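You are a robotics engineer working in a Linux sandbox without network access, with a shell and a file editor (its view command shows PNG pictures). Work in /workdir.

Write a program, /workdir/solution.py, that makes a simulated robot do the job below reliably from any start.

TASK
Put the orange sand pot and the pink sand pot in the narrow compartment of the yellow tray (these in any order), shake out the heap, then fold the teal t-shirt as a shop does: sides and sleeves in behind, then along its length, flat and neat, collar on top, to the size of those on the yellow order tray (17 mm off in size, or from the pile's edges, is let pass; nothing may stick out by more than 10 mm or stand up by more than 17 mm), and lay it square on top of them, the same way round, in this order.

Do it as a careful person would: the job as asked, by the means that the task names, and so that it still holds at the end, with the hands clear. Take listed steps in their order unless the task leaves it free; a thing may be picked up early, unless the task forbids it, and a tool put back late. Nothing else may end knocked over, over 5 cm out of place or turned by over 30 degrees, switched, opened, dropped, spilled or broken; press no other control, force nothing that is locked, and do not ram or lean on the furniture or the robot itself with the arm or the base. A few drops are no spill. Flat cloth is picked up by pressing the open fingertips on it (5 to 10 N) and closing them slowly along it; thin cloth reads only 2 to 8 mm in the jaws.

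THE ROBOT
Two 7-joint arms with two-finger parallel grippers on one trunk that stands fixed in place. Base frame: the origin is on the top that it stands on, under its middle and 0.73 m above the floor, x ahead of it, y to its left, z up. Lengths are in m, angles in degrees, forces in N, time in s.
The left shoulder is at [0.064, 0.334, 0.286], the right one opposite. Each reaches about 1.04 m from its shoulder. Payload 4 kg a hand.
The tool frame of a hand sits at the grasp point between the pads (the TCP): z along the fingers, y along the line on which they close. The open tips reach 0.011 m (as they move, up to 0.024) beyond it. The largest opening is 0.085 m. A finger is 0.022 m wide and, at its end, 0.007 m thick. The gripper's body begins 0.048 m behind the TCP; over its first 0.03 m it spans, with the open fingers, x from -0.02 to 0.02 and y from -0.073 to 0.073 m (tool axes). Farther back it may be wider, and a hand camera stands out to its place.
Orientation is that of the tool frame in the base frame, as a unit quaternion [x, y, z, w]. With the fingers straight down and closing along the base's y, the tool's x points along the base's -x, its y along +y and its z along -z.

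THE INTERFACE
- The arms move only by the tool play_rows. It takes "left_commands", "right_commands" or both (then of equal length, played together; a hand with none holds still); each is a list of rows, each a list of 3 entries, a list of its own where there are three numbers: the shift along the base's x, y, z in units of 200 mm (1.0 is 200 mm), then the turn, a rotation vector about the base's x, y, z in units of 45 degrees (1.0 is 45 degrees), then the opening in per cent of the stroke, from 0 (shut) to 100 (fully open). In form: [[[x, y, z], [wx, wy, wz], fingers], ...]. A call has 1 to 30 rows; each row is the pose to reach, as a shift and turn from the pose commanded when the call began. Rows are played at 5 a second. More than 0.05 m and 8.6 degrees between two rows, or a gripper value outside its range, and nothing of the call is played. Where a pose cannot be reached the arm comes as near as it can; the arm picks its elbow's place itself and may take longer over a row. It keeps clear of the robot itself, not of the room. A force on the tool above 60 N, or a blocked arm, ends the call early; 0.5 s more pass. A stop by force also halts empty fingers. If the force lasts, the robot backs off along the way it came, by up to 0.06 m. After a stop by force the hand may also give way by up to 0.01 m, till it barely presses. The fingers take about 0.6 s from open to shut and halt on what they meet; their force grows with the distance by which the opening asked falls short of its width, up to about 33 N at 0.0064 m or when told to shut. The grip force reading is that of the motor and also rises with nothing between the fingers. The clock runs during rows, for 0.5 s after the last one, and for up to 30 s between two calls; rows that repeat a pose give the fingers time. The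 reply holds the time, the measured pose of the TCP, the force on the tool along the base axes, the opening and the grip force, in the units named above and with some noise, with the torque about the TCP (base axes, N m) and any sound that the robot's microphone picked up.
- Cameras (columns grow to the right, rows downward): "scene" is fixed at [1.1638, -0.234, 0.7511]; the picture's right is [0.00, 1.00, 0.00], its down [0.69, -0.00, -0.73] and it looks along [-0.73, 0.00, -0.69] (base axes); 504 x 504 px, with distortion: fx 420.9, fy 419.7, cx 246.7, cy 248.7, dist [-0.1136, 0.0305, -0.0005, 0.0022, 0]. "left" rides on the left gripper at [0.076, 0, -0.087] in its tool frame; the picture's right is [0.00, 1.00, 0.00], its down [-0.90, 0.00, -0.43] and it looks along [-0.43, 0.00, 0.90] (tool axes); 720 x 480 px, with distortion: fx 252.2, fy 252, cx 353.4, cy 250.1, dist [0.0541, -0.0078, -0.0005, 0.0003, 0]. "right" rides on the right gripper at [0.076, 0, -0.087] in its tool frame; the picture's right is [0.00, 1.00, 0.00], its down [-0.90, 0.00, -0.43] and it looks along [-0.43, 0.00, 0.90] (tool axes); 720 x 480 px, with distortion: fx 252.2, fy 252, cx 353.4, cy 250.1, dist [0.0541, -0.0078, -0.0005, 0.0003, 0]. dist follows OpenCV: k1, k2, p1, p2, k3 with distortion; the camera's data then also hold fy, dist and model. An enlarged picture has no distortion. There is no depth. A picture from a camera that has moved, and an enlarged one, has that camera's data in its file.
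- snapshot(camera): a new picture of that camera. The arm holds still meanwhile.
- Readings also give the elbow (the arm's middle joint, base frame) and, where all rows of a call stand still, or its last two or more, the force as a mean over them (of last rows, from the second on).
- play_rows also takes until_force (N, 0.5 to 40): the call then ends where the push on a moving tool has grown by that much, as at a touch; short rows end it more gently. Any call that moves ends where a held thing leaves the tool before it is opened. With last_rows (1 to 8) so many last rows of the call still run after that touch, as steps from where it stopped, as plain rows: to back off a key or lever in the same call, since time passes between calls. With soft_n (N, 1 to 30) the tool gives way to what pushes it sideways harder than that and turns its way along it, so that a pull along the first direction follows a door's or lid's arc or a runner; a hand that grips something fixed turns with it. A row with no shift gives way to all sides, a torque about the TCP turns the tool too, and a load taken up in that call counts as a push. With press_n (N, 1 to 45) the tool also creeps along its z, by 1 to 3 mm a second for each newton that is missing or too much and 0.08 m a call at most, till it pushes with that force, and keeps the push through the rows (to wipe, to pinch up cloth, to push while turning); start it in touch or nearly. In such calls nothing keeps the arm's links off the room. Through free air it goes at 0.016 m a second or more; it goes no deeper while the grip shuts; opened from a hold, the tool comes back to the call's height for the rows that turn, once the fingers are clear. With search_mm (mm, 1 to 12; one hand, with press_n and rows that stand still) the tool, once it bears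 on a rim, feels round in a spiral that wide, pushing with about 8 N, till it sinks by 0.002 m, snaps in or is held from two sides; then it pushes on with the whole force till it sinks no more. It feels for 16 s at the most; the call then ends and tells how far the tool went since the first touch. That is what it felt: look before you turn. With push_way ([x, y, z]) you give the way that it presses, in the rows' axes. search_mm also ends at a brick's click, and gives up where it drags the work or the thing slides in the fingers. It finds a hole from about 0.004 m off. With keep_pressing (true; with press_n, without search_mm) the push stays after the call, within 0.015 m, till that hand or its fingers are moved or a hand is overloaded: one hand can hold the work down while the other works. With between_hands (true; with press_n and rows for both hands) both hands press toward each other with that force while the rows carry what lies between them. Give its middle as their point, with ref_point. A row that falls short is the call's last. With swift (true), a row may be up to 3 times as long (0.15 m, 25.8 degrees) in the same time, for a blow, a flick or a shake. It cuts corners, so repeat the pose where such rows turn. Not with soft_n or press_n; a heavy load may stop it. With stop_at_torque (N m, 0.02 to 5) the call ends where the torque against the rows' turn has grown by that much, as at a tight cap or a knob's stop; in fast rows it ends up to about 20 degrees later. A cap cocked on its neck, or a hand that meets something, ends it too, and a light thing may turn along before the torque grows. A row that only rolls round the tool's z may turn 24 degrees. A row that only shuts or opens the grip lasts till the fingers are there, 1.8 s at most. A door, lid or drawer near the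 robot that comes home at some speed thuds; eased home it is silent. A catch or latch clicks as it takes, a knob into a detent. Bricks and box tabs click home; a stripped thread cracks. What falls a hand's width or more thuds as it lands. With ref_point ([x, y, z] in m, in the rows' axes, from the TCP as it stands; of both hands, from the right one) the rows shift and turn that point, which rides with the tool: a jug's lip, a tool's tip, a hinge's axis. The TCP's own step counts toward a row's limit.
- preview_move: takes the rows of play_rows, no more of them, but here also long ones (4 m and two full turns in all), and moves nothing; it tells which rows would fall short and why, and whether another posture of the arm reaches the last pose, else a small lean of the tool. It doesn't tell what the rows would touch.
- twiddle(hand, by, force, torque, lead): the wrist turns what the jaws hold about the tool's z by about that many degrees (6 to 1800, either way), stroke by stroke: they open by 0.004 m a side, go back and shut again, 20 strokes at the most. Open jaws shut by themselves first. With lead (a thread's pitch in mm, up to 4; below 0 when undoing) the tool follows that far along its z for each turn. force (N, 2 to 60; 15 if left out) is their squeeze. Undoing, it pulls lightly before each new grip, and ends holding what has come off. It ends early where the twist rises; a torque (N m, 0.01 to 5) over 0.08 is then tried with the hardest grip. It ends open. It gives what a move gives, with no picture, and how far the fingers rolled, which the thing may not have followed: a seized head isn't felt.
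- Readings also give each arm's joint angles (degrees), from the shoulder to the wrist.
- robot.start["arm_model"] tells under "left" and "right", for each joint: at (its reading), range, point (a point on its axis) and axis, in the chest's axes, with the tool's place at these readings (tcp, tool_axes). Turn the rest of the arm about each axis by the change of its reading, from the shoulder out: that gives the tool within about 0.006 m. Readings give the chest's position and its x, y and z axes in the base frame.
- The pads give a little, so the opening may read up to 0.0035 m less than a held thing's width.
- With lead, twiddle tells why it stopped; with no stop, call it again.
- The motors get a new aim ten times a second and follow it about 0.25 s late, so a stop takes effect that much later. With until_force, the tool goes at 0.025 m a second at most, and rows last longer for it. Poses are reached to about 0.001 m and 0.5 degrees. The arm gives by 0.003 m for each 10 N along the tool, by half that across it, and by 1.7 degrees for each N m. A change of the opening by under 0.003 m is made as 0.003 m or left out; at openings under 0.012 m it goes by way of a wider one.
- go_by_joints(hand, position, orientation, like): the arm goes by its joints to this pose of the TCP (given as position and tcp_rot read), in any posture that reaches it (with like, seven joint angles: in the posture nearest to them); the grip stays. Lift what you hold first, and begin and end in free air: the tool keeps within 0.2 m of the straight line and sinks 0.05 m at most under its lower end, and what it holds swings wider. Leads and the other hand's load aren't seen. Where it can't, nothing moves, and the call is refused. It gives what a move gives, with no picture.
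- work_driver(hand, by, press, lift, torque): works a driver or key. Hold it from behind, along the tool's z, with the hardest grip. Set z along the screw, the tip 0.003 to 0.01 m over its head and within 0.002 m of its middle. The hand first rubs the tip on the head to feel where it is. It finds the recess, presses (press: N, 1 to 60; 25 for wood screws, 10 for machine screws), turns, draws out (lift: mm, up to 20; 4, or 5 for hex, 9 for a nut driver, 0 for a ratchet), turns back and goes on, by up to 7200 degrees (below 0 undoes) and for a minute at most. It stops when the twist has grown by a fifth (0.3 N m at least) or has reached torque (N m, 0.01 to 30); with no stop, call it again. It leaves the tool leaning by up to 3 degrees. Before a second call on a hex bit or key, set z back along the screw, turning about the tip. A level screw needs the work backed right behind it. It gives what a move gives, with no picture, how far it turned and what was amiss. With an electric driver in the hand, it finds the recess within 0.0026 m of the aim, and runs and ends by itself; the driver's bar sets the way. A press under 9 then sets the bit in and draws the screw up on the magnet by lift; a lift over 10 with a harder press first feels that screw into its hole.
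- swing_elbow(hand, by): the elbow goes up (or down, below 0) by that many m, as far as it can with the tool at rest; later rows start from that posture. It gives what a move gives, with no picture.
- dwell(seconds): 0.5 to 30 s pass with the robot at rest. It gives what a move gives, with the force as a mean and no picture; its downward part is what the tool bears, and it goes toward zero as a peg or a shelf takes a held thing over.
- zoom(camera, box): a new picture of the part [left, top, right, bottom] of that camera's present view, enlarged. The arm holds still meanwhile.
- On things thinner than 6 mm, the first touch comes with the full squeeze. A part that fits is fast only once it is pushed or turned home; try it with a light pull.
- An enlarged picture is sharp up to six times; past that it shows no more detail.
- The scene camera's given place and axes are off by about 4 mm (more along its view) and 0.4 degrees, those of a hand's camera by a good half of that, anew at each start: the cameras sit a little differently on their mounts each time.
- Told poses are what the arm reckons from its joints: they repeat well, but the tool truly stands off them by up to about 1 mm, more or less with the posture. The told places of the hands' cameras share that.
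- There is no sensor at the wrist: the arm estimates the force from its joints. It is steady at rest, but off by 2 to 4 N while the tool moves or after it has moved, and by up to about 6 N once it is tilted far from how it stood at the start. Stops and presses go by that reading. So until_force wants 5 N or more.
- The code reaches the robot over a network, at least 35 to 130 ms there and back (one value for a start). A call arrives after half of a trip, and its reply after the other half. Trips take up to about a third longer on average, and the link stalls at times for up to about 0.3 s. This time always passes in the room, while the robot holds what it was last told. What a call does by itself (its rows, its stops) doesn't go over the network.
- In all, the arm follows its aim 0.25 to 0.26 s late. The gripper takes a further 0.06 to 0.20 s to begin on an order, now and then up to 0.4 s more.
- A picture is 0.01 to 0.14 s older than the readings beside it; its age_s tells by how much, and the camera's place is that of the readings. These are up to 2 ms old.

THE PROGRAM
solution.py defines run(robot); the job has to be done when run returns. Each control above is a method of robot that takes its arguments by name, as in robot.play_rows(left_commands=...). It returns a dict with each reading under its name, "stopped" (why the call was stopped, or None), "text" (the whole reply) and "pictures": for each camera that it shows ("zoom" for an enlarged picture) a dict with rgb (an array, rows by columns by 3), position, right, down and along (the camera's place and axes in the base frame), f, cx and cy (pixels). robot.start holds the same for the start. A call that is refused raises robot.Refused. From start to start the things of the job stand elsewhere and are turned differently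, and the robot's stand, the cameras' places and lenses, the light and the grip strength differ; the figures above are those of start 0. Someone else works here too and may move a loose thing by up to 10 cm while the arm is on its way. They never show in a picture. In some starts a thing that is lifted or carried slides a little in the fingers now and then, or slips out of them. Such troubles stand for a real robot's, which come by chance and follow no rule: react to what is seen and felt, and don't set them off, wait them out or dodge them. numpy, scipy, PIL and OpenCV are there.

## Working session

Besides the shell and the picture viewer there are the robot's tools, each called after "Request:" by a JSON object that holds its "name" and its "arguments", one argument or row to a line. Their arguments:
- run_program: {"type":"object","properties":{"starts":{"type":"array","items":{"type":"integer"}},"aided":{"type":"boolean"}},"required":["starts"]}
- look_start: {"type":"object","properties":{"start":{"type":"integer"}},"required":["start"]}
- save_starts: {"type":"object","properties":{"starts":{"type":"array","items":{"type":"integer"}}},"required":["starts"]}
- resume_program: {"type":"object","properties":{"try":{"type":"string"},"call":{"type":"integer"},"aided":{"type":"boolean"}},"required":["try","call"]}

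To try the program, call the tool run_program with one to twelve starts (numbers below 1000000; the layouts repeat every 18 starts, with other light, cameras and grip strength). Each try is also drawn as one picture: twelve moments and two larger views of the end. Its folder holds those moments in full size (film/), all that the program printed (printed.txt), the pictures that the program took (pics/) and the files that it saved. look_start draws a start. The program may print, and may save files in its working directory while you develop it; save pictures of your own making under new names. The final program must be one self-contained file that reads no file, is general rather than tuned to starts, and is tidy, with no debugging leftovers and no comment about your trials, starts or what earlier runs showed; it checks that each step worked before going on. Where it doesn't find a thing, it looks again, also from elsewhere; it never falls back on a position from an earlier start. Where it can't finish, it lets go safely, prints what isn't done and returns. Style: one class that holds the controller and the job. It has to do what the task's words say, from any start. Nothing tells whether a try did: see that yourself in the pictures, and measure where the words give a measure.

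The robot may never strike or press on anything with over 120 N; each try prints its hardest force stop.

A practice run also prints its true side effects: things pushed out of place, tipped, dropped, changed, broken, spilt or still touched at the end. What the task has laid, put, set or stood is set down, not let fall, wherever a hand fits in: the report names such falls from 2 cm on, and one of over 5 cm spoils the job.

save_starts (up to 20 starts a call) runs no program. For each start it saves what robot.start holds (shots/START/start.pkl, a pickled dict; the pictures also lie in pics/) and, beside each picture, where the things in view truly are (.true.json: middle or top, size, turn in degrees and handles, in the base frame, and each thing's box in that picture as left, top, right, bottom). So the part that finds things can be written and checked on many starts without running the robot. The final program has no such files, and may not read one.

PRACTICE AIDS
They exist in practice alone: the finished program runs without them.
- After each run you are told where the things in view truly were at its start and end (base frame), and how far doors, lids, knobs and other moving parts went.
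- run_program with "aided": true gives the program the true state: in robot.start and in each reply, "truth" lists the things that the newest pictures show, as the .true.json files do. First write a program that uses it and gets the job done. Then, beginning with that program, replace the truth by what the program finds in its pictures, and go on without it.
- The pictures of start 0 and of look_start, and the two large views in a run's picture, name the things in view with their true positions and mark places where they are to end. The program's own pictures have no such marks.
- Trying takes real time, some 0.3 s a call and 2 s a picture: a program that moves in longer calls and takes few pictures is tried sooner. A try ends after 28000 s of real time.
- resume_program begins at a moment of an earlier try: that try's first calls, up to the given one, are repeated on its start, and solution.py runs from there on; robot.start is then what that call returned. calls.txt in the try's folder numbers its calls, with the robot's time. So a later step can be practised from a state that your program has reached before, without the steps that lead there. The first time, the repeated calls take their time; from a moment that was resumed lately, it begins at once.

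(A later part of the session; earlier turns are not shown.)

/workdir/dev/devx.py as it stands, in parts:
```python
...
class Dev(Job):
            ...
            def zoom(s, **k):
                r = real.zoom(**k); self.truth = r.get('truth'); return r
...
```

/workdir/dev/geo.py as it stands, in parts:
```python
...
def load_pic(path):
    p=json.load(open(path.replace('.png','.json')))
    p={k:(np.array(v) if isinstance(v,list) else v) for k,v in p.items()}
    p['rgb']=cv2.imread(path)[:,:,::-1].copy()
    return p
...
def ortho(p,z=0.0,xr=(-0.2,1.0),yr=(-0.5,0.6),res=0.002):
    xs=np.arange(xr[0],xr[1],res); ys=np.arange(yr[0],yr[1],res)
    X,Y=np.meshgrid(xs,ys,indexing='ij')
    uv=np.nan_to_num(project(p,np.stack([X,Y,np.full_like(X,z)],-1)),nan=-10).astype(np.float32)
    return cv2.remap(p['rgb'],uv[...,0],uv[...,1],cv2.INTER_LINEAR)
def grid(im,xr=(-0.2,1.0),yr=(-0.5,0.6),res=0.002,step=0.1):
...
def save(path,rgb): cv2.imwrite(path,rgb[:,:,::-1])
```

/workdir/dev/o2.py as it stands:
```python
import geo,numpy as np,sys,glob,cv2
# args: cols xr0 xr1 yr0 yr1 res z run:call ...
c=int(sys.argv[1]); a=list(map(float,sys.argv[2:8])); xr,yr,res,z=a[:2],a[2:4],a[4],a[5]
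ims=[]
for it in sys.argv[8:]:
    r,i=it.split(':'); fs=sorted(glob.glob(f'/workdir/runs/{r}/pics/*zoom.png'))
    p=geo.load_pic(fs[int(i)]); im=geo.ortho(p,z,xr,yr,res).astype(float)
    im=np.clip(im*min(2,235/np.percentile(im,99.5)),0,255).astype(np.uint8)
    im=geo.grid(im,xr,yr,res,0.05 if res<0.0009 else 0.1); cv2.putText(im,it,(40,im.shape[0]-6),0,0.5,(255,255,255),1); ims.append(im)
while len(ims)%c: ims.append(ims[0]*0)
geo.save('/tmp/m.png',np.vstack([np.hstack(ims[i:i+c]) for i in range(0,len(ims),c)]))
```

```bash
cd /workdir/dev; python3 o2.py 4 0.11 0.6 -0.25 0.22 0.001 0.005 008_start1:9 008_start4:9 008_start6:9 008_start11:10 008_start1:11 008_start4:11 008_start5:11 008_start11:12; for k in 12 13 14 15 16 17; do python3 -c "
import json;print($k,[t['centre'] for t in json.load(open('../shots/$k/pics/000_scene.true.json'))['things'] if t['name']=='teal t-shirt'], json.load(open('../shots/$k/pics/000_scene.json'))['position'])"; done;  for k in 0 1 2 3 4 5 6 7 8 9 10 11; do python3 -c "
import json;print($k, json.load(open('../shots/$k/pics/000_scene.json'))['position'],end='; ')"; done
```

```text
12 [[0.253, -0.165, 0.032]] [1.1503, -0.3013, 0.803]
13 [[0.253, -0.165, 0.032]] [1.1597, -0.0911, 0.7276]
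14 [[0.235, -0.159, 0.032]] [0.6833, 0.3079, 0.8821]
15 [[0.253, -0.165, 0.032]] [0.8161, -0.8185, 0.7612]
16 [[0.235, -0.159, 0.032]] [1.3177, 0.3515, 0.873]
17 [[0.253, -0.165, 0.032]] [1.2157, -0.131, 0.6827]
0 [1.1638, -0.234, 0.7511]; 1 [1.0032, -0.4219, 0.8636]; 2 [0.9604, -0.6288, 0.8354]; 3 [1.0922, -0.1367, 0.8042]; 4 [1.0929, -0.0256, 0.8369]; 5 [0.8803, -0.5297, 0.9333]; 6 [0.7602, -0.9138, 0.7723]; 7 [0.9287, -0.4918, 0.939]; 8 [1.0386, -0.2164, 0.9164]; 9 [1.088, -0.3701, 0.7707]; 10 [1.0938, -0.4026, 0.8611]; 11 [0.989, -0.5375, 0.8332]; 
```

View /tmp/m.png

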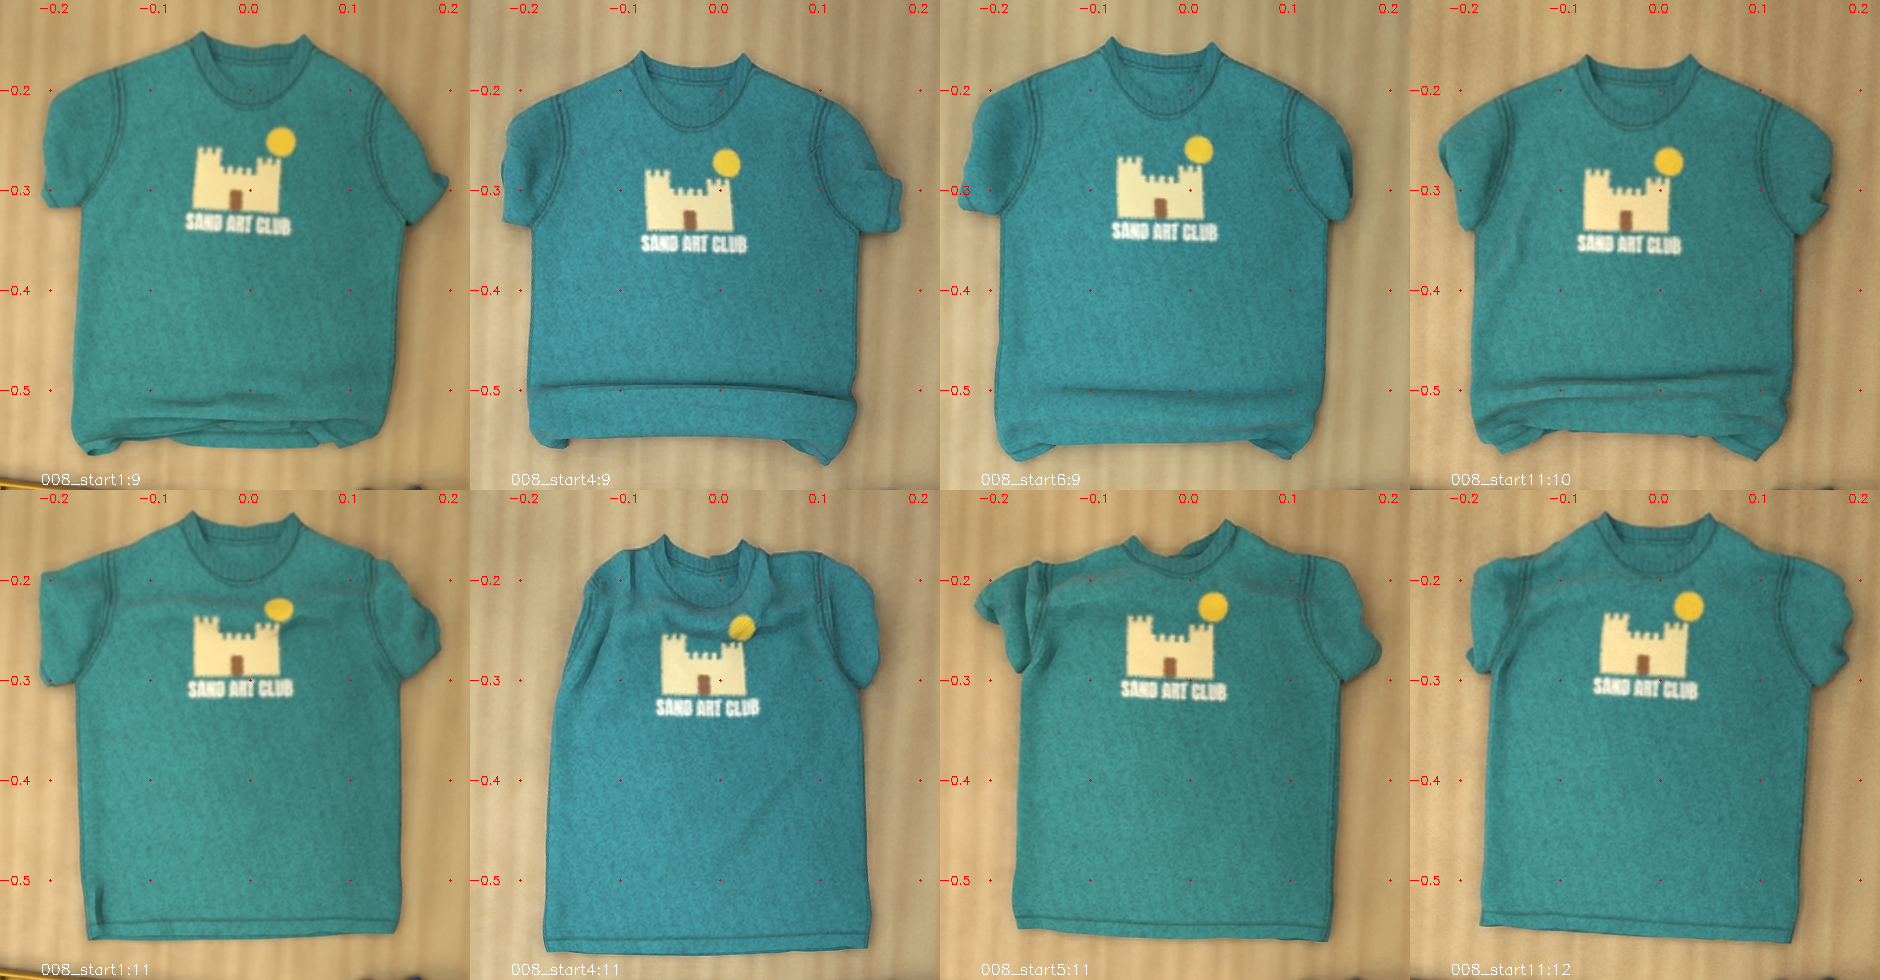

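```bash
cd /workdir/dev; for k in 1 5 4 6 11 7; do head -1 ../runs/008_start$k/log.txt | cut -c1-200; grep -h "strip" ../runs/008_start$k/log.txt; grep -h truth ../runs/008_start$k/log.txt | tail -5 | head -1 | cut -c1-250; done; python3 - <<'E'
import geo,glob,numpy as np,cv2
ims=[]
for k,yc in ((1,-0.19),(5,-0.2),(4,0.03),(6,0.03),(11,0.04),(7,0.03)):
    fs=sorted(glob.glob(f'/workdir/runs/008_start{k}/pics/*zoom.png'))
    p=geo.load_pic(fs[-10]); xr=(0.11,0.6); yr=(yc-0.14,yc+0.14)
    im=geo.ortho(p,0.008,xr,yr,0.0009).astype(float); im=np.clip(im*min(2,235/np.percentile(im,99.5)),0,255).astype(np.uint8)
    ims.append(geo.grid(im,xr,yr,0.0009,0.1)[:,:310])
geo.save('/tmp/m.png',np.hstack(ims))
E
```

```text
[0.0 0s] 1 {'rounds': 5, 'passes': 2, 'trails': 1, 'across': 0.13, 'perp': True, 'fold': 'Z', 'roll': 0, 'taut': 0.008, 'tilt': 30, 'apart': 6, 'lx': 22, 'slip': 0.02}
[224.3 4012s] strip 0.43820511989133515 widths [0.192 0.19  0.194 0.198 0.198 0.2   0.202] crease 0.22410255994566758
[224.3 4012s] truth {'own_corners': [[0.568, -0.252, 0.002], [0.562, -0.133, 0.004], [0.23, -0.212, 0.009], [0.238, -0.146, 0.001]], 'neck': [0.147, -0.181, 0.002], 'lies_open': 0.56, 'top_z': 0.026}
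[0.0 0s] 5 {'rounds': 5, 'passes': 2, 'trails': 1, 'across': 0.13, 'perp': True, 'fold': 'Z', 'roll': 0, 'taut': 0.008, 'tilt': 30, 'apart': 6, 'lx': 22, 'slip': 0.02}
[214.4 3456s] strip 0.44812862476852694 widths [0.194 0.195 0.198 0.2   0.203 0.205 0.206] crease 0.22906431238426347
[214.4 3456s] truth {'own_corners': [[0.551, -0.27, 0.002], [0.546, -0.15, 0.001], [0.21, -0.17, 0.015], [0.232, -0.123, 0.001]], 'neck': [0.136, -0.17, 0.002], 'lies_open': 0.55, 'top_z': 0.025}
[0.0 0s] 4 {'rounds': 5, 'passes': 2, 'trails': 1, 'across': 0.105, 'perp': False, 'fold': 'T', 'roll': 0, 'taut': 0.008, 'tilt': 30, 'apart': 6, 'lx': 10, 'slip': 0.02}
[235.8 4021s] strip 0.43992118684284065 widths [0.19  0.192 0.194 0.196 0.196 0.198 0.198] crease 0.22496059342142033
[235.8 4021s] truth {'own_corners': [[0.582, -0.02, 0.002], [0.572, 0.091, 0.001], [0.238, 0.005, 0.004], [0.246, 0.077, 0.01]], 'neck': [0.158, 0.019, 0.002], 'lies_open': 0.55, 'top_z': 0.024}
[0.0 0s] 6 {'rounds': 5, 'passes': 2, 'trails': 1, 'across': 0.105, 'perp': False, 'fold': 'T', 'roll': 0.03, 'taut': 0.008, 'tilt': 0, 'apart': 6, 'lx': 10, 'slip': 0.02}
[233.3 3938s] strip 0.43890001157386677 widths [0.172 0.17  0.17  0.168 0.168 0.168 0.168] crease 0.2244500057869334
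[233.3 3938s] truth {'own_corners': [[0.576, -0.021, 0.002], [0.579, 0.012, 0.002], [0.243, -0.056, 0.005], [0.229, 0.047, 0.005]], 'neck': [0.16, 0.01, 0.002], 'lies_open': 0.49, 'top_z': 0.024}
[0.0 0s] 11 {'rounds': 5, 'passes': 2, 'trails': 2, 'across': 0.13, 'perp': True, 'fold': 'T', 'roll': 0.0, 'taut': 0.008, 'tilt': 30, 'apart': 6, 'lx': 22, 'slip': 0.02}
[257.3 4623s] strip 0.43806654340580764 widths [0.183 0.183 0.184 0.184 0.183 0.183 0.182] crease 0.22403327170290382
[257.3 4623s] truth {'own_corners': [[0.558, -0.003, 0.001], [0.56, 0.062, 0.001], [0.23, 0.011, 0.006], [0.221, 0.094, 0.011]], 'neck': [0.137, 0.042, 0.002], 'lies_open': 0.53, 'top_z': 0.024}
[0.0 0s] 7 {'rounds': 5, 'passes': 2, 'trails': 2, 'across': 0.13, 'perp': True, 'fold': 'T', 'roll': 0.0, 'taut': 0.008, 'tilt': 30, 'apart': 6, 'lx': 22, 'slip': 0.02}
[345.2 5790s] strip 0.42951254286312013 widths [0.168 0.164 0.166 0.166 0.168 0.174 0.178] crease 0.22038727378319625
[345.2 5789s] truth {'own_corners': [[0.563, -0.034, 0.021], [0.545, 0.031, 0.002], [0.257, -0.039, 0.001], [0.266, 0.089, 0.009]], 'neck': [0.169, 0.058, 0.002], 'lies_open': 0.47, 'top_z': 0.036}
```

View /tmp/m.png

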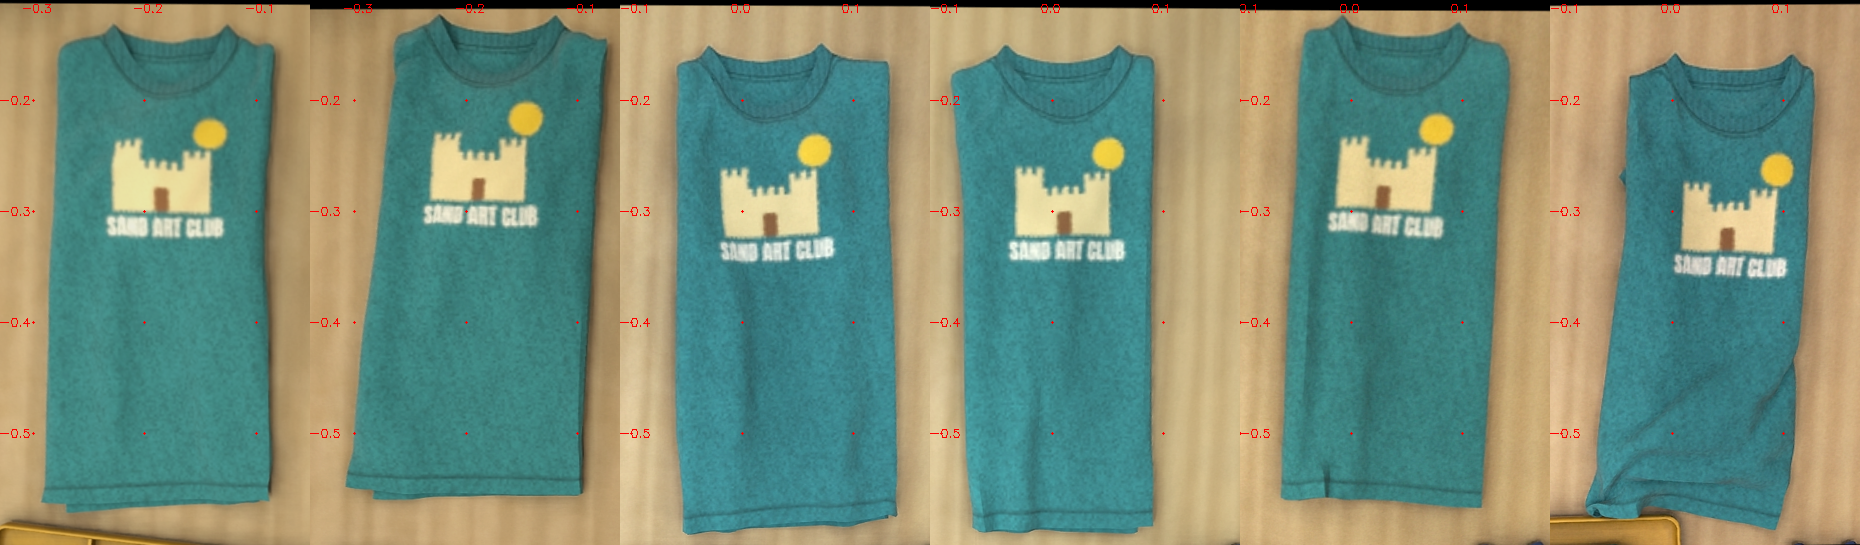

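```bash
cd /workdir/dev; wc -l *.py; cat main.py
```

```text
   136 base.py
   137 devx.py
    17 dry.py
    28 e1.py
    23 e2.py
    30 e3.py
   203 e4.py
   125 fold1.py
    33 geo.py
     1 ids.py
   528 main.py
    63 mock.py
     9 mont.py
    11 o1.py
    11 o2.py
    83 per.py
    20 real.py
   921 sol_008.py
    16 t4.py
     4 t5.py
    20 t6.py
    20 tp.py
   110 tray.py
    19 tt.py
    18 vm.py
  2586 total
"""Put the sand pots away, shake out the t-shirt, fold it and lay it on the pile.

Places on the table are complex numbers x + iy in the base frame. Places on the shirt are
complex too: the way down from the collar + i times the way across from its middle.
A hand's pose is [place of the fingertips, their height, yaw, lean, opening].
"""
from types import SimpleNamespace

import cv2
import numpy as np
from scipy.spatial.transform import Rotation

SIDE = {'left': 1, 'right': -1}
OTHER = {'left': 'right', 'right': 'left'}
SHOULDER = {'left': 0.064 + 0.334j, 'right': 0.064 - 0.334j}
SHOULDER_Z, UPPER_ARM, FOREARM, HAND, TIP = 0.286, 0.421, 0.314, 0.3335, 0.024
POSE_KEYS = ('at', 'z', 'yaw', 'lean', 'grip')

HALF_OUTLINE = np.array([0.012, 0.010 + 0.025j, 0.054j, 0.012 + 0.064j, 0.048 + 0.138j, 0.085 + 0.200j,
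                         0.126 + 0.249j, 0.198 + 0.200j, 0.186 + 0.162j, 0.437 + 0.158j])
OUTLINE = np.r_[HALF_OUTLINE, HALF_OUTLINE[:0:-1].conj()]
SLEEVE_TIP, HEM_CORNER = HALF_OUTLINE[6], HALF_OUTLINE[9]
LENGTH = HEM_CORNER.real

POT, TRAY_RIM, TRAY_FLOOR, NARROW_FROM_END, PILE_EDGE, PILE_TOP = 0.044, 0.016, 0.004, 0.045, 0.033, 0.046

CELL, MAP_CORNER, MAP_SHAPE = 0.002, -0.02 - 0.50j, (520, 500)
PINCH = 40
RIDGE = PINCH / 100 * 0.085 / 2


class Failed(Exception):
    """A step could not be done."""


def unit(v):
    return v / (np.abs(v) + 1e-12)


def degrees(v):
    return np.degrees(np.angle(v))


def cells(places, cell=CELL):
    q = (np.asarray(places) - MAP_CORNER) / cell
    return np.stack([q.imag, q.real], -1)


def places(pixels):
    pixels = np.asarray(pixels, float).reshape(-1, 2)
    return MAP_CORNER + (pixels[:, 1] + 1j * pixels[:, 0]) * CELL


def disc(radius):
    return cv2.getStructuringElement(cv2.MORPH_ELLIPSE, (2 * radius + 1, 2 * radius + 1))


class Job:
    def __init__(self, robot):
        self.robot = robot
        self.now = robot.start
        self.grip = {hand: 100.0 for hand in SIDE}
        self.wood = self.tray = self.pile = None

    # ---------------------------------------------------------------- moving

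    @staticmethod
    def rotation(yaw, lean):
        swing = Rotation.from_rotvec(np.radians([lean.imag, -lean.real, 0]))
        return swing * Rotation.from_euler('z', yaw.real, degrees=True) * Rotation.from_quat([0, 1, 0, 0])

    def tool(self, pose):
        turn = self.rotation(pose[2], pose[3])
        return np.array([pose[0].real, pose[0].imag, pose[1].real]) - turn.apply([0, 0, TIP]), turn

    def pose(self, hand):
        turn = Rotation.from_quat(self.now[hand + '_tcp_rot'])
        x, y, z = turn.apply([0, 0, 1])
        tip = np.array(self.now[hand + '_position']) + TIP * np.array([x, y, z])
        at = complex(tip[0], tip[1])
        lean = unit(complex(x, y)) * np.degrees(np.arccos(np.clip(-z, -1, 1)))
        yaw = -np.degrees((self.rotation(0, lean).inv() * turn).as_rotvec()[2])
        bearing = degrees(at - SHOULDER[hand])
        return np.array([at, tip[2], (yaw - bearing) % 360 + bearing, lean, self.grip[hand]])

    def holds(self, *hands):
        return all(0.0008 < self.now[hand + '_finger_gap'] < 0.02 for hand in hands)

    @staticmethod
    def within_reach(hand, pose):
        """The pose, leant as little as the arm needs to get there."""
        at, z, lean = pose[0], pose[1].real, pose[3]
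        leans = lean + unit(at - SHOULDER[hand]) * np.array(sorted(np.arange(-45, 90, 0.5), key=abs))
        tilt = np.radians(np.abs(leans))
        sideways = unit(leans) * np.sin(tilt)
        wrist = at - HAND * sideways - SHOULDER[hand]
        rise = z + HAND * np.cos(tilt) - SHOULDER_Z
        span = np.hypot(np.abs(wrist), rise)
        slope = np.arctan2(rise, np.abs(wrist)) - np.arccos(
            np.clip((FOREARM ** 2 + span ** 2 - UPPER_ARM ** 2) / (2 * FOREARM * span), -1, 1))
        bend = np.cos(slope) * (sideways / unit(wrist)).real - np.sin(slope) * np.cos(tilt)
        fine = (span > 0.254) & (span < 0.712) & (bend > np.cos(np.radians(109)))
        return np.array([at, z, pose[2], leans[np.argmax(fine)], pose[4]])

    def rows_between(self, start, end, step, turn):
        count = max(1, int(max(abs(end[hand][0] - start[hand][0]) for hand in end) / step))
        while count < 150:
            rows = {hand: [start[hand] + (end[hand] - start[hand]) * k / count for k in range(count + 1)] for hand in end}
            rows = {hand: [r[0]] + [self.within_reach(hand, p) for p in r[1:-1]] + [r[-1]] for hand, r in rows.items()}
            tools = [[self.tool(p) for p in r] for r in rows.values()]
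            if all(np.linalg.norm(b[0] - a[0]) <= step and np.degrees((b[1] * a[1].inv()).magnitude()) <= turn
                   for t in tools for a, b in zip(t, t[1:])):
                return {hand: r[1:] for hand, r in rows.items()}
            count += 1 + count // 12
        raise Failed('there is no smooth way for the arms')

    def move(self, *legs, step=0.047, rest=0, **options):
        """Play legs of the form {hand: {pose key: value}} in one go. True if the hands got there."""
        hands = [hand for hand in SIDE if any(hand in leg for leg in legs)]
        turn = 8.0
        if options.get('swift'):
            step, turn = 0.14, 24.0
        poses = {hand: self.pose(hand) for hand in hands}
        tracks = {hand: [pose] for hand, pose in poses.items()}
        for leg in legs:
            goals = {}
            for hand in hands:
                wish = leg.get(hand, {})
                goal = np.array([wish.get(key, value) for key, value in zip(POSE_KEYS, poses[hand])], complex)
                if 'at' in wish:
                    goal[3] = wish.get('lean', 0)
                goals[hand] = self.within_reach(hand, goal) if 'at' in wish or 'z' in wish else goal
            for hand, rows in self.rows_between(poses, goals, leg.get('step', step), turn).items():
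                tracks[hand] += rows
            poses = goals
        tracks = {hand: track + track[-1:] * rest for hand, track in tracks.items()}
        for first in range(0, len(tracks[hands[0]]) - 1, 30):
            commands = {hand + '_commands': self.commands(track[first:first + 31]) for hand, track in tracks.items()}
            self.now = self.robot.play_rows(**commands, **options)
            self.grip.update({hand: commands[hand + '_commands'][-1][2] for hand in hands})
            if self.now['stopped']:
                return False
        return all(np.linalg.norm((self.pose(hand) - poses[hand])[:2]) < 0.012 for hand in hands)

    def commands(self, track):
        origin, facing = self.tool(track[0])
        rows, last = [], np.zeros(3)
        for pose in track[1:]:
            place, turn = self.tool(pose)
            short = (turn * facing.inv()).as_rotvec()
            long = short * (1 - 2 * np.pi / max(np.linalg.norm(short), 1e-9))
            last = min(short, long, key=lambda v: np.linalg.norm(v - last))
            rows.append([((place - origin) / 0.2).tolist(), (np.degrees(last) / 45).tolist(),
                         float(np.clip(pose[4].real, 0, 100))])
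        return rows

    def ready(self, hand, yaw):
        """Go by the joints to a posture with the elbow on top, from which rows reach the whole table."""
        at, yaw = 0.45 + 0.27j * SIDE[hand], np.clip(yaw, 25, 335)
        bearing = degrees(at - SHOULDER[hand])
        like = [-SIDE[hand] * bearing, 13, 0, 93, 0, 75, SIDE[hand] * (180 + bearing - yaw)]
        self.now = self.robot.go_by_joints(hand=hand, position=[at.real, at.imag, 0.3], like=[float(q) for q in like],
                                           orientation=self.rotation(yaw, 0).as_quat().tolist())

    @staticmethod
    def aside(hand):
        return {hand: dict(at=0.40 + 0.34j * SIDE[hand], z=0.2)}

    @staticmethod
    def yaw_margin(hand, at, yaw):
        """Degrees that the wrist can still turn either way."""
        return 175 - abs(yaw - degrees(at - SHOULDER[hand]) - 180)

    def yaw_for(self, hand, at, closing):
        return max((degrees(closing) + 90 + 180 * k for k in (-1, 0, 1, 2)), key=lambda yaw: self.yaw_margin(hand, at, yaw))

    @staticmethod
    def share(a, b):
        """Give two places to the hands so that the arms stay farthest apart."""
        def room(pair):
            arms = [SHOULDER[hand] + (at - SHOULDER[hand]) * np.linspace(0, 1, 25) for hand, at in zip(SIDE, pair)]
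            return np.abs(arms[0][:, None] - arms[1]).min()
        return ('left', 'right') if room((a, b)) > room((b, a)) else ('right', 'left')

    def pair(self, middle, axis, z, **more):
        return {hand: dict(at=middle + side * axis / 2, z=z, **{k: v[hand] for k, v in more.items()})
                for hand, side in SIDE.items()}

    def swing(self, middle, axis, z, yaws, leans=None, start=None):
        """Legs that take both hands to middle +- axis / 2, turning them about each other."""
        start = start or {hand: dict(zip(POSE_KEYS, self.pose(hand))) for hand in SIDE}
        left, right = start['left'], start['right']
        middle0, axis0 = (left['at'] + right['at']) / 2, left['at'] - right['at']
        change = np.log(axis / axis0)
        leans = leans or {hand: 0 for hand in SIDE}
        return [self.pair(middle0 + f * (middle - middle0), axis0 * np.exp(f * change), left['z'] + f * (z - left['z']),
                          yaw={hand: (1 - f) * start[hand]['yaw'] + f * yaws[hand] for hand in SIDE},
                          lean={hand: (1 - f) * start[hand].get('lean', 0) + f * leans[hand] for hand in SIDE})
                for f in np.linspace(0, 1, 2 + int(abs(change.imag) / 0.26))[1:]]

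    @staticmethod
    def laying_curve(length):
        """(way on, height) pairs along which cloth that hangs this far down lies down just taut."""
        heights = length * np.array([0.93, 0.8, 0.55, 0.28, 0.08])
        lying = (length - heights) / 1.6
        return [(0.0, length)] + list(zip(lying * (1 + 0.6 * np.arccosh(1 + heights / (0.6 * lying))), heights))

    # ---------------------------------------------------------------- seeing

    def look(self, hand, at, height=0.43, lean=0.0):
        """A picture of the table round a place, free of the fingers."""
        tilt = np.radians(lean)
        camera = 0.076 * np.cos(tilt) - 0.111 * np.sin(tilt)
        middle = (height + 0.111) * (np.tan(tilt + 0.337) + np.tan(tilt - 0.576)) / 2
        leg = {hand: dict(at=at - camera - middle, z=height, yaw=180, lean=lean, grip=100)}
        if not self.holds(OTHER[hand]):
            leg.update(self.aside(OTHER[hand]))
        self.move(leg, rest=1)
        return self.picture(hand)

    def picture(self, hand):
        camera = self.robot.start['pictures'][hand]
        f, cx, cy = camera['f'], camera['cx'], camera['cy']
        top, bottom = max(0, int(cy - f)), int(cy + 0.12 * f)
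        half = 0.75 * (bottom - top)
        return self.robot.zoom(camera=hand, box=[int(cx - half), top, int(cx + half), bottom])['pictures']['zoom']

    @staticmethod
    def sample(picture, points):
        """The colours in which an enlarged picture shows a grid of points; black where it doesn't."""
        rays = points - picture['position']
        depth = np.maximum(rays @ picture['along'], 1e-3)
        columns = picture['cx'] + picture['f'] * (rays @ picture['right']) / depth
        rows = picture['cy'] + picture['f'] * (rays @ picture['down']) / depth
        rgb = cv2.GaussianBlur(np.asarray(picture['rgb'], np.float32), (0, 0), 0.8)
        return cv2.remap(rgb, columns.astype(np.float32), rows.astype(np.float32), cv2.INTER_LINEAR)

    def top_view(self, picture, z):
        x, y = np.mgrid[:MAP_SHAPE[0], :MAP_SHAPE[1]] * CELL
        return self.sample(picture, np.stack([x + MAP_CORNER.real, y + MAP_CORNER.imag, np.full(MAP_SHAPE, z)], -1))

    @staticmethod
    def teal(view):
        red, green, blue = cv2.split(view)
        return ((green > 1.15 * red) & (green > 0.78 * blue) & (green > 18)).astype(np.uint8)

    @staticmethod
    def largest(mask):
        """The largest patch of a mask, with its holes filled."""
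        contours = cv2.findContours(mask, cv2.RETR_EXTERNAL, cv2.CHAIN_APPROX_NONE)[0]
        patch = np.zeros_like(mask)
        return cv2.drawContours(patch, [max(contours, key=cv2.contourArea)], -1, 1, -1) if contours else patch

    @staticmethod
    def paint(canvas, polygon, value, cell=CELL):
        return cv2.fillPoly(canvas, [np.round(cells(polygon, cell) * 16).astype(np.int32)], value, shift=4)

    @staticmethod
    def unfolded(fit, points):
        """Table places of points on the shirt. A fit is [x, y, turn] + [fold's normal, its offset, x, y near it]."""
        return complex(fit[0], fit[1]) + (points - LENGTH / 2) * np.exp(1j * fit[2])

    @staticmethod
    def past_fold(fit, points):
        return ((points - complex(fit[5], fit[6])) / np.exp(1j * fit[3])).real - fit[4]

    def mirrored(self, fit, points):
        return points - 2 * np.exp(1j * fit[3]) * self.past_fold(fit, points)

    def silhouette(self, fit, shape, cell):
        flat = self.unfolded(fit, OUTLINE)
        canvas = self.paint(np.zeros(shape, np.uint8), flat, 1, cell)
        if len(fit) > 3:
            self.paint(canvas, self.mirrored(fit, flat), 1, cell)
            beyond = complex(fit[5], fit[6]) + np.exp(1j * fit[3]) * (fit[4] + np.array([-1j, 1j, 1 + 1j, 1 - 1j]))
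            self.paint(canvas, beyond, 0, cell)
        return canvas

    def fit_outline(self, mask, seen):
        """The best (overlap, fit) of the shirt's outline lying flat, and of it with one fold."""
        small, seen = mask[::2, ::2].copy(), seen[::2, ::2].copy()
        area = cv2.countNonZero(small)

        def overlap(fit):
            drawn = self.silhouette(fit, small.shape, 2 * CELL)
            both, total, shown = (cv2.countNonZero(m) for m in (drawn & small, drawn, drawn & seen))
            return both / (area - both + shown + 0.3 * (total - shown))

        def refine(fit):
            fit, best = np.array(fit), overlap(fit)
            axes = np.eye(len(fit))[:5] * np.array([1, 1, 5, 5, 1, 0, 0])[:len(fit)]
            ways = list(axes) + [a + sign * b for i, a in enumerate(axes) for b in axes[:i] for sign in (1, -1)]
            for step in (0.012, 0.005, 0.002):
                before = 0
                while best > before:
                    before = best
                    for way in ways:
                        for trial in (fit + step * way, fit - step * way):
                            score = overlap(trial)
                            if score > best:
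                                fit, best = trial, score
            return best, fit

        def best_of(seeds, count):
            return max(map(refine, sorted(seeds, key=overlap)[-count:]), key=lambda result: result[0])

        pixels = cv2.findNonZero(mask)
        points = places(pixels)[::7]
        middle, turns = points.mean(), np.radians(np.arange(0, 360, 10))
        hull = places(cv2.approxPolyDP(cv2.convexHull(pixels), 5, True))
        seeds = []
        for a, b in sorted(zip(hull, np.roll(hull, 1)), key=lambda edge: -abs(edge[0] - edge[1]))[:4]:
            near, normal = (a + b) / 2, 1j * unit(a - b)
            normal *= np.sign(((near - middle) / normal).real)
            local, found = (points - near) / normal, []
            for turn in turns:
                shape = (OUTLINE - LENGTH / 2) * np.exp(1j * turn) / normal
                for along in (local.imag.min() - shape.imag.min(), local.imag.max() - shape.imag.max()):
                    for back in (0, 0.03):
                        at = near + normal * complex(local.real.min() - shape.real.min() - back, along)
                        found.append([at.real, at.imag, turn, np.angle(normal), -0.008, near.real, near.imag])
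            seeds += sorted(found, key=overlap)[-4:]
        return best_of([[middle.real, middle.imag, turn] for turn in turns], 4), best_of(seeds, 9)

    def shirt_in(self, picture):
        view = self.top_view(picture, 0.005)
        seen = (view.sum(-1) > 10).astype(np.uint8)
        if self.pile:
            corners = np.array([1 + 1j, 1 - 1j, -1 - 1j, -1 + 1j])
            size = self.pile.size / 2 + 0.012 + 0.012j
            self.paint(seen, self.pile.at + self.pile.collar * (corners.real * size.real + 1j * corners.imag * size.imag), 0)
            shifted = self.pile.at + unit(self.pile.at - complex(*picture['position'][:2])) * 0.04
            self.paint(seen, shifted + self.pile.collar * (corners.real * size.real + 1j * corners.imag * size.imag), 0)
        teal = self.teal(view) & seen
        mask = cv2.morphologyEx(self.largest(cv2.morphologyEx(teal, cv2.MORPH_CLOSE, disc(2))), cv2.MORPH_OPEN, disc(1))
        if mask.sum() * CELL ** 2 < 0.008:
            return None
        printed = cv2.erode(mask, disc(3)) & (1 - teal)
        return SimpleNamespace(view=view, mask=mask, seen=seen, points=places(cv2.findNonZero(mask)), printed=printed,
                               face_up=printed.sum() * CELL ** 2 > 0.002)

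    def see_shirt(self, hand='right', at=0.36 + 0j):
        """Find the shirt on the table, looking again from elsewhere until all of it is in view."""
        others = [0.36 - 0.17j, 0.36 + 0.12j, 0.55 + 0.05j]
        shirt = None
        while others:
            shirt = self.shirt_in(self.look(hand, at)) or shirt
            if shirt is None:
                at = others.pop(0)
                continue
            cut = cv2.dilate(shirt.mask, disc(2)) & (shirt.view.sum(-1) <= 10)
            if cut.sum() < 30 or len(others) < 3:
                break
            others.pop()
            at += 0.07 * unit(places(cv2.findNonZero(cut)).mean() - at)
        if shirt is None:
            raise Failed('the t-shirt is nowhere to be seen')
        return shirt

    def print_faces_ahead(self):
        """Whether the shirt that hangs between the hands shows its print to the scene camera."""
        camera = self.robot.start['pictures']['scene']
        middle = (self.pose('left') + self.pose('right')) / 2
        z, y = np.mgrid[middle[1].real:0.03:-CELL, -0.2:0.2:CELL]
        points = np.stack([np.full(z.shape, middle[0].real), y + middle[0].imag, z], -1)
        picture = self.robot.zoom(camera='scene', box=[0, 0, camera['rgb'].shape[1], camera['rgb'].shape[0]])
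        view = self.sample(picture['pictures']['zoom'], points)
        teal = self.teal(view)
        self.hanging = view
        return (cv2.erode(self.largest(teal), disc(2)) & (1 - teal)).sum() * CELL ** 2 > 0.001

    # ---------------------------------------------------------------- cloth

    def pinch(self, spots, floor=0.0):
        """Pinch up cloth. spots: {hand: {at, yaw, ...}}. True if every hand holds some."""
        for hand, spot in spots.items():
            self.ready(hand, spot['yaw'])
        for attempt in range(3):
            spots = {hand: {**spot, 'at': spot['at'] + (0.007 * spot.get('inward', 0) if attempt else 0)}
                     for hand, spot in spots.items()}
            above = {hand: dict(spot, z=floor + (0.05 if attempt else 0.11), grip=PINCH + 8 * attempt) for hand, spot in spots.items()}
            if not (self.move(above) or self.move(above)):
                return False
            self.move({hand: dict(spot, z=floor + 0.005) for hand, spot in spots.items()})
            self.move({hand: {} for hand in spots}, rest=2, press_n=7)
            self.move({hand: dict(grip=0) for hand in spots}, press_n=7)
            spots = {hand: spot for hand, spot in spots.items() if not self.holds(hand)}
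            if not spots:
                return True
        return False

    def release(self, *hands):
        self.move({hand: dict(grip=PINCH) for hand in hands})
        poses = {hand: self.pose(hand) for hand in hands}
        self.move({hand: dict(at=p[0] - 0.09 * unit(p[3]) * np.sin(np.radians(abs(p[3]))), z=p[1] + 0.09, lean=p[3])
                   for hand, p in poses.items()})

    @staticmethod
    def tip_spot(shirt, tip):
        """Where to pinch a tip of the cloth, and the way inward from there."""
        inward = unit(shirt.points[np.abs(shirt.points - tip) < 0.06].mean() - tip)
        return dict(at=shirt.points[np.abs(shirt.points - tip - 0.026 * inward) < 0.016].mean(), inward=inward)

    def trail(self, hand):
        """Lift what one hand holds, and draw it out across the table. Gives the spot at its other end."""
        way = 1j * SIDE[hand]
        start = 0.37 - 0.25 * way
        self.move({**self.aside(OTHER[hand]), hand: dict(at=(self.pose(hand)[0] + 0.37) / 2, z=0.28)},
                  {hand: dict(at=start, z=0.53)})
        self.move(*[{hand: dict(at=start + (on + 0.03) * way, z=z)} for on, z in self.laying_curve(0.49)],
                  {hand: dict(at=start + 0.53 * way, z=0.015)})
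        if not self.holds(hand):
            return None
        shirt = self.see_shirt(OTHER[hand], 0.36 - 0.08 * way)
        spot = self.tip_spot(shirt, shirt.points[np.argmax(np.abs(shirt.points - self.pose(hand)[0]))])
        return dict(spot, yaw=self.yaw_for(OTHER[hand], spot['at'], spot['inward']))

    def shake_out(self, shirt, trails):
        """Take the heap by a tip, draw it out, take its other end too, shake it and lay it down."""
        points = shirt.points[(shirt.points.real > 0.16) & (shirt.points.real < 0.62)]
        spot = self.tip_spot(shirt, points[np.argmax(np.abs(points - shirt.points.mean()) + 0.2 * points.real)])
        hand = 'left' if 0.27 < abs(spot['at'] - SHOULDER['left']) < 0.66 else 'right'
        self.move(self.aside(OTHER[hand]))
        if not self.pinch({hand: dict(spot, yaw=self.yaw_for(hand, spot['at'], spot['inward']))}):
            return
        for left in reversed(range(trails)):
            spot = self.trail(hand)
            if spot is None or not self.pinch({OTHER[hand]: spot}):
                return
            if left:
                self.release(hand)
                hand = OTHER[hand]
        span = min(abs(self.pose('left')[0] - self.pose('right')[0]), 0.47)
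        yaws = {hand: self.pose(hand)[2] for hand in SIDE}
        self.move(*self.swing(0.46, 1j * span, 0.40, yaws))
        self.move(*[self.pair(0.46 + ahead, 1j * span, z) for ahead, z in [(0.03, 0.46), (0.03, 0.46), (0, 0.38), (0, 0.38)] * 2],
                  swift=True)
        if self.holds(*SIDE):
            self.lay(0.26, -1, span, 0.32, slip=0.04)

    def lay(self, end, way, span, length, slip=0.02, clear=0.025, leans=None):
        """Lay what hangs from both hands on the table, drawing it along x until the hands are at end."""
        touch = end - way * (length + slip)
        self.move(self.pair(touch - way * 1.5 * clear, 1j * span, length + clear), rest=2)
        curve = self.laying_curve(length)
        legs = [self.pair(touch + way * (on + slip * min(1, 3 * on / length)), 1j * span, z) for on, z in curve]
        self.move(*legs, self.pair(end, 1j * span, 0.006, lean=leans or {hand: 0 for hand in SIDE}), step=0.04)

    def grab_spot(self, shirt, fit, point, inward, inset, corner):
        """Where a point of the outline lies, if it can be pinched there alone; else None."""
        flat = self.unfolded(fit, np.array([point, point + inward * inset]))
        if len(fit) > 3:
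            other = self.mirrored(fit, flat)
            layers = cv2.pointPolygonTest(cells(self.unfolded(fit, OUTLINE)).astype(np.float32), cells(other[1]).tolist(), True)
            if layers * CELL > -0.02:
                return None
            if self.past_fold(fit, flat[1]) > 0:
                flat = other
        inward = unit(flat[1] - flat[0])
        local = (shirt.points - flat[0]) / inward
        near = local[np.abs(local) < 0.06] if corner else local[(np.abs(local.imag) < 0.008) & (np.abs(local.real) < 0.05)]
        if len(near) < 10 or abs(near.real.min()) > 0.04:
            return None
        edge = near[near.real < near.real.min() + 0.004].mean()
        return dict(at=flat[0] + inward * (edge + inset - 0.002), inward=inward)

    def edge_spots(self, shirt, fit, edge):
        """The two spots by which to hang the shirt from its hem or its shoulders, or None."""
        if edge == 'hem':
            point, inward, inset = HEM_CORNER, unit(-1 - 1j), 0.024
        else:
            across = self.V['across']
            point, inward, inset = complex(np.interp(across, HALF_OUTLINE.imag[3:7], HALF_OUTLINE.real[3:7]), across), unit(1 - 0.45j), 0.018
        spots = [self.grab_spot(shirt, fit, p, i, inset, edge == 'hem')
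                 for p, i in ((point, inward), (np.conj(point), np.conj(inward)))]
        if None in spots:
            return None
        span = 2 * (point + inward * inset).imag
        return spots, span

    def hang_and_lay(self, spots, span, edge):
        """Hang the shirt from two spots and lay it down along x, face up."""
        spots = dict(zip(self.share(spots[0]['at'], spots[1]['at']), spots))
        axis = spots['left']['at'] - spots['right']['at']
        turn, yaws = degrees(1j / axis), {}
        for hand, spot in spots.items():
            closing = spot['inward'] if edge == 'hem' or self.V['perp'] else 1j * spot['inward']
            square = 1j * axis if edge == 'hem' or self.V['perp'] else axis
            twist = (degrees(square / closing) + 90) % 180 - 90
            ends = [x + 0.5j * span * SIDE[hand] for x in (0.15, 0.65)]
            spot['yaw'] = max((degrees(closing) + 90 + 180 * k for k in (-1, 0, 1, 2)), key=lambda yaw: min(
                [self.yaw_margin(hand, spot['at'], yaw)] + [self.yaw_margin(hand, at, yaw + turn + twist) for at in ends]))
            yaws[hand] = spot['yaw'] + turn + twist
        if not self.pinch(spots):
            return
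        span -= 2 * RIDGE * (0.6 if edge == 'hem' else 0 if self.V['perp'] else 0.9)
        held = 0.022 if edge == 'hem' else 0.055
        length = LENGTH - held
        self.move(*self.swing(0.40, 1j * span, length + 0.04, yaws), rest=1)
        if not self.holds(*SIDE):
            return
        if self.print_faces_ahead():
            self.lay(self.near + held - 0.01j, -1, span, length)
        else:
            self.lay(self.near + LENGTH - held - 0.035j, 1, span, length, slip=0.0, clear=0.015)

    def spread(self):
        """Work the shirt until it lies open and face up along x. Gives its fit."""
        last, passes = None, 0
        for attempt in range(self.V['rounds']):
            shirt = self.see_shirt()
            (flatness, flat), (score, folded) = self.fit_outline(shirt.mask, shirt.seen)
            self.note(shirt, flatness, flat, score, folded)
            if passes >= self.V['passes'] and flatness > 0.8 and shirt.face_up and abs(np.sin(flat[2])) < 0.3:
                return shirt, flat
            fit = flat if flatness > max(0.75, score - 0.05) else folded if score > 0.84 else None
            choice = None
            for edge in sorted(('shoulders', 'hem'), key=lambda e: e == last) if fit is not None else ():
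                choice = self.edge_spots(shirt, fit, edge)
                if choice:
                    self.hang_and_lay(*choice, edge)
                    last, passes = edge, passes + 1
                    break
            if not choice:
                self.shake_out(shirt, self.V['trails'])
                last = None
            self.release(*SIDE)
        raise Failed('the t-shirt would not lie open')
```

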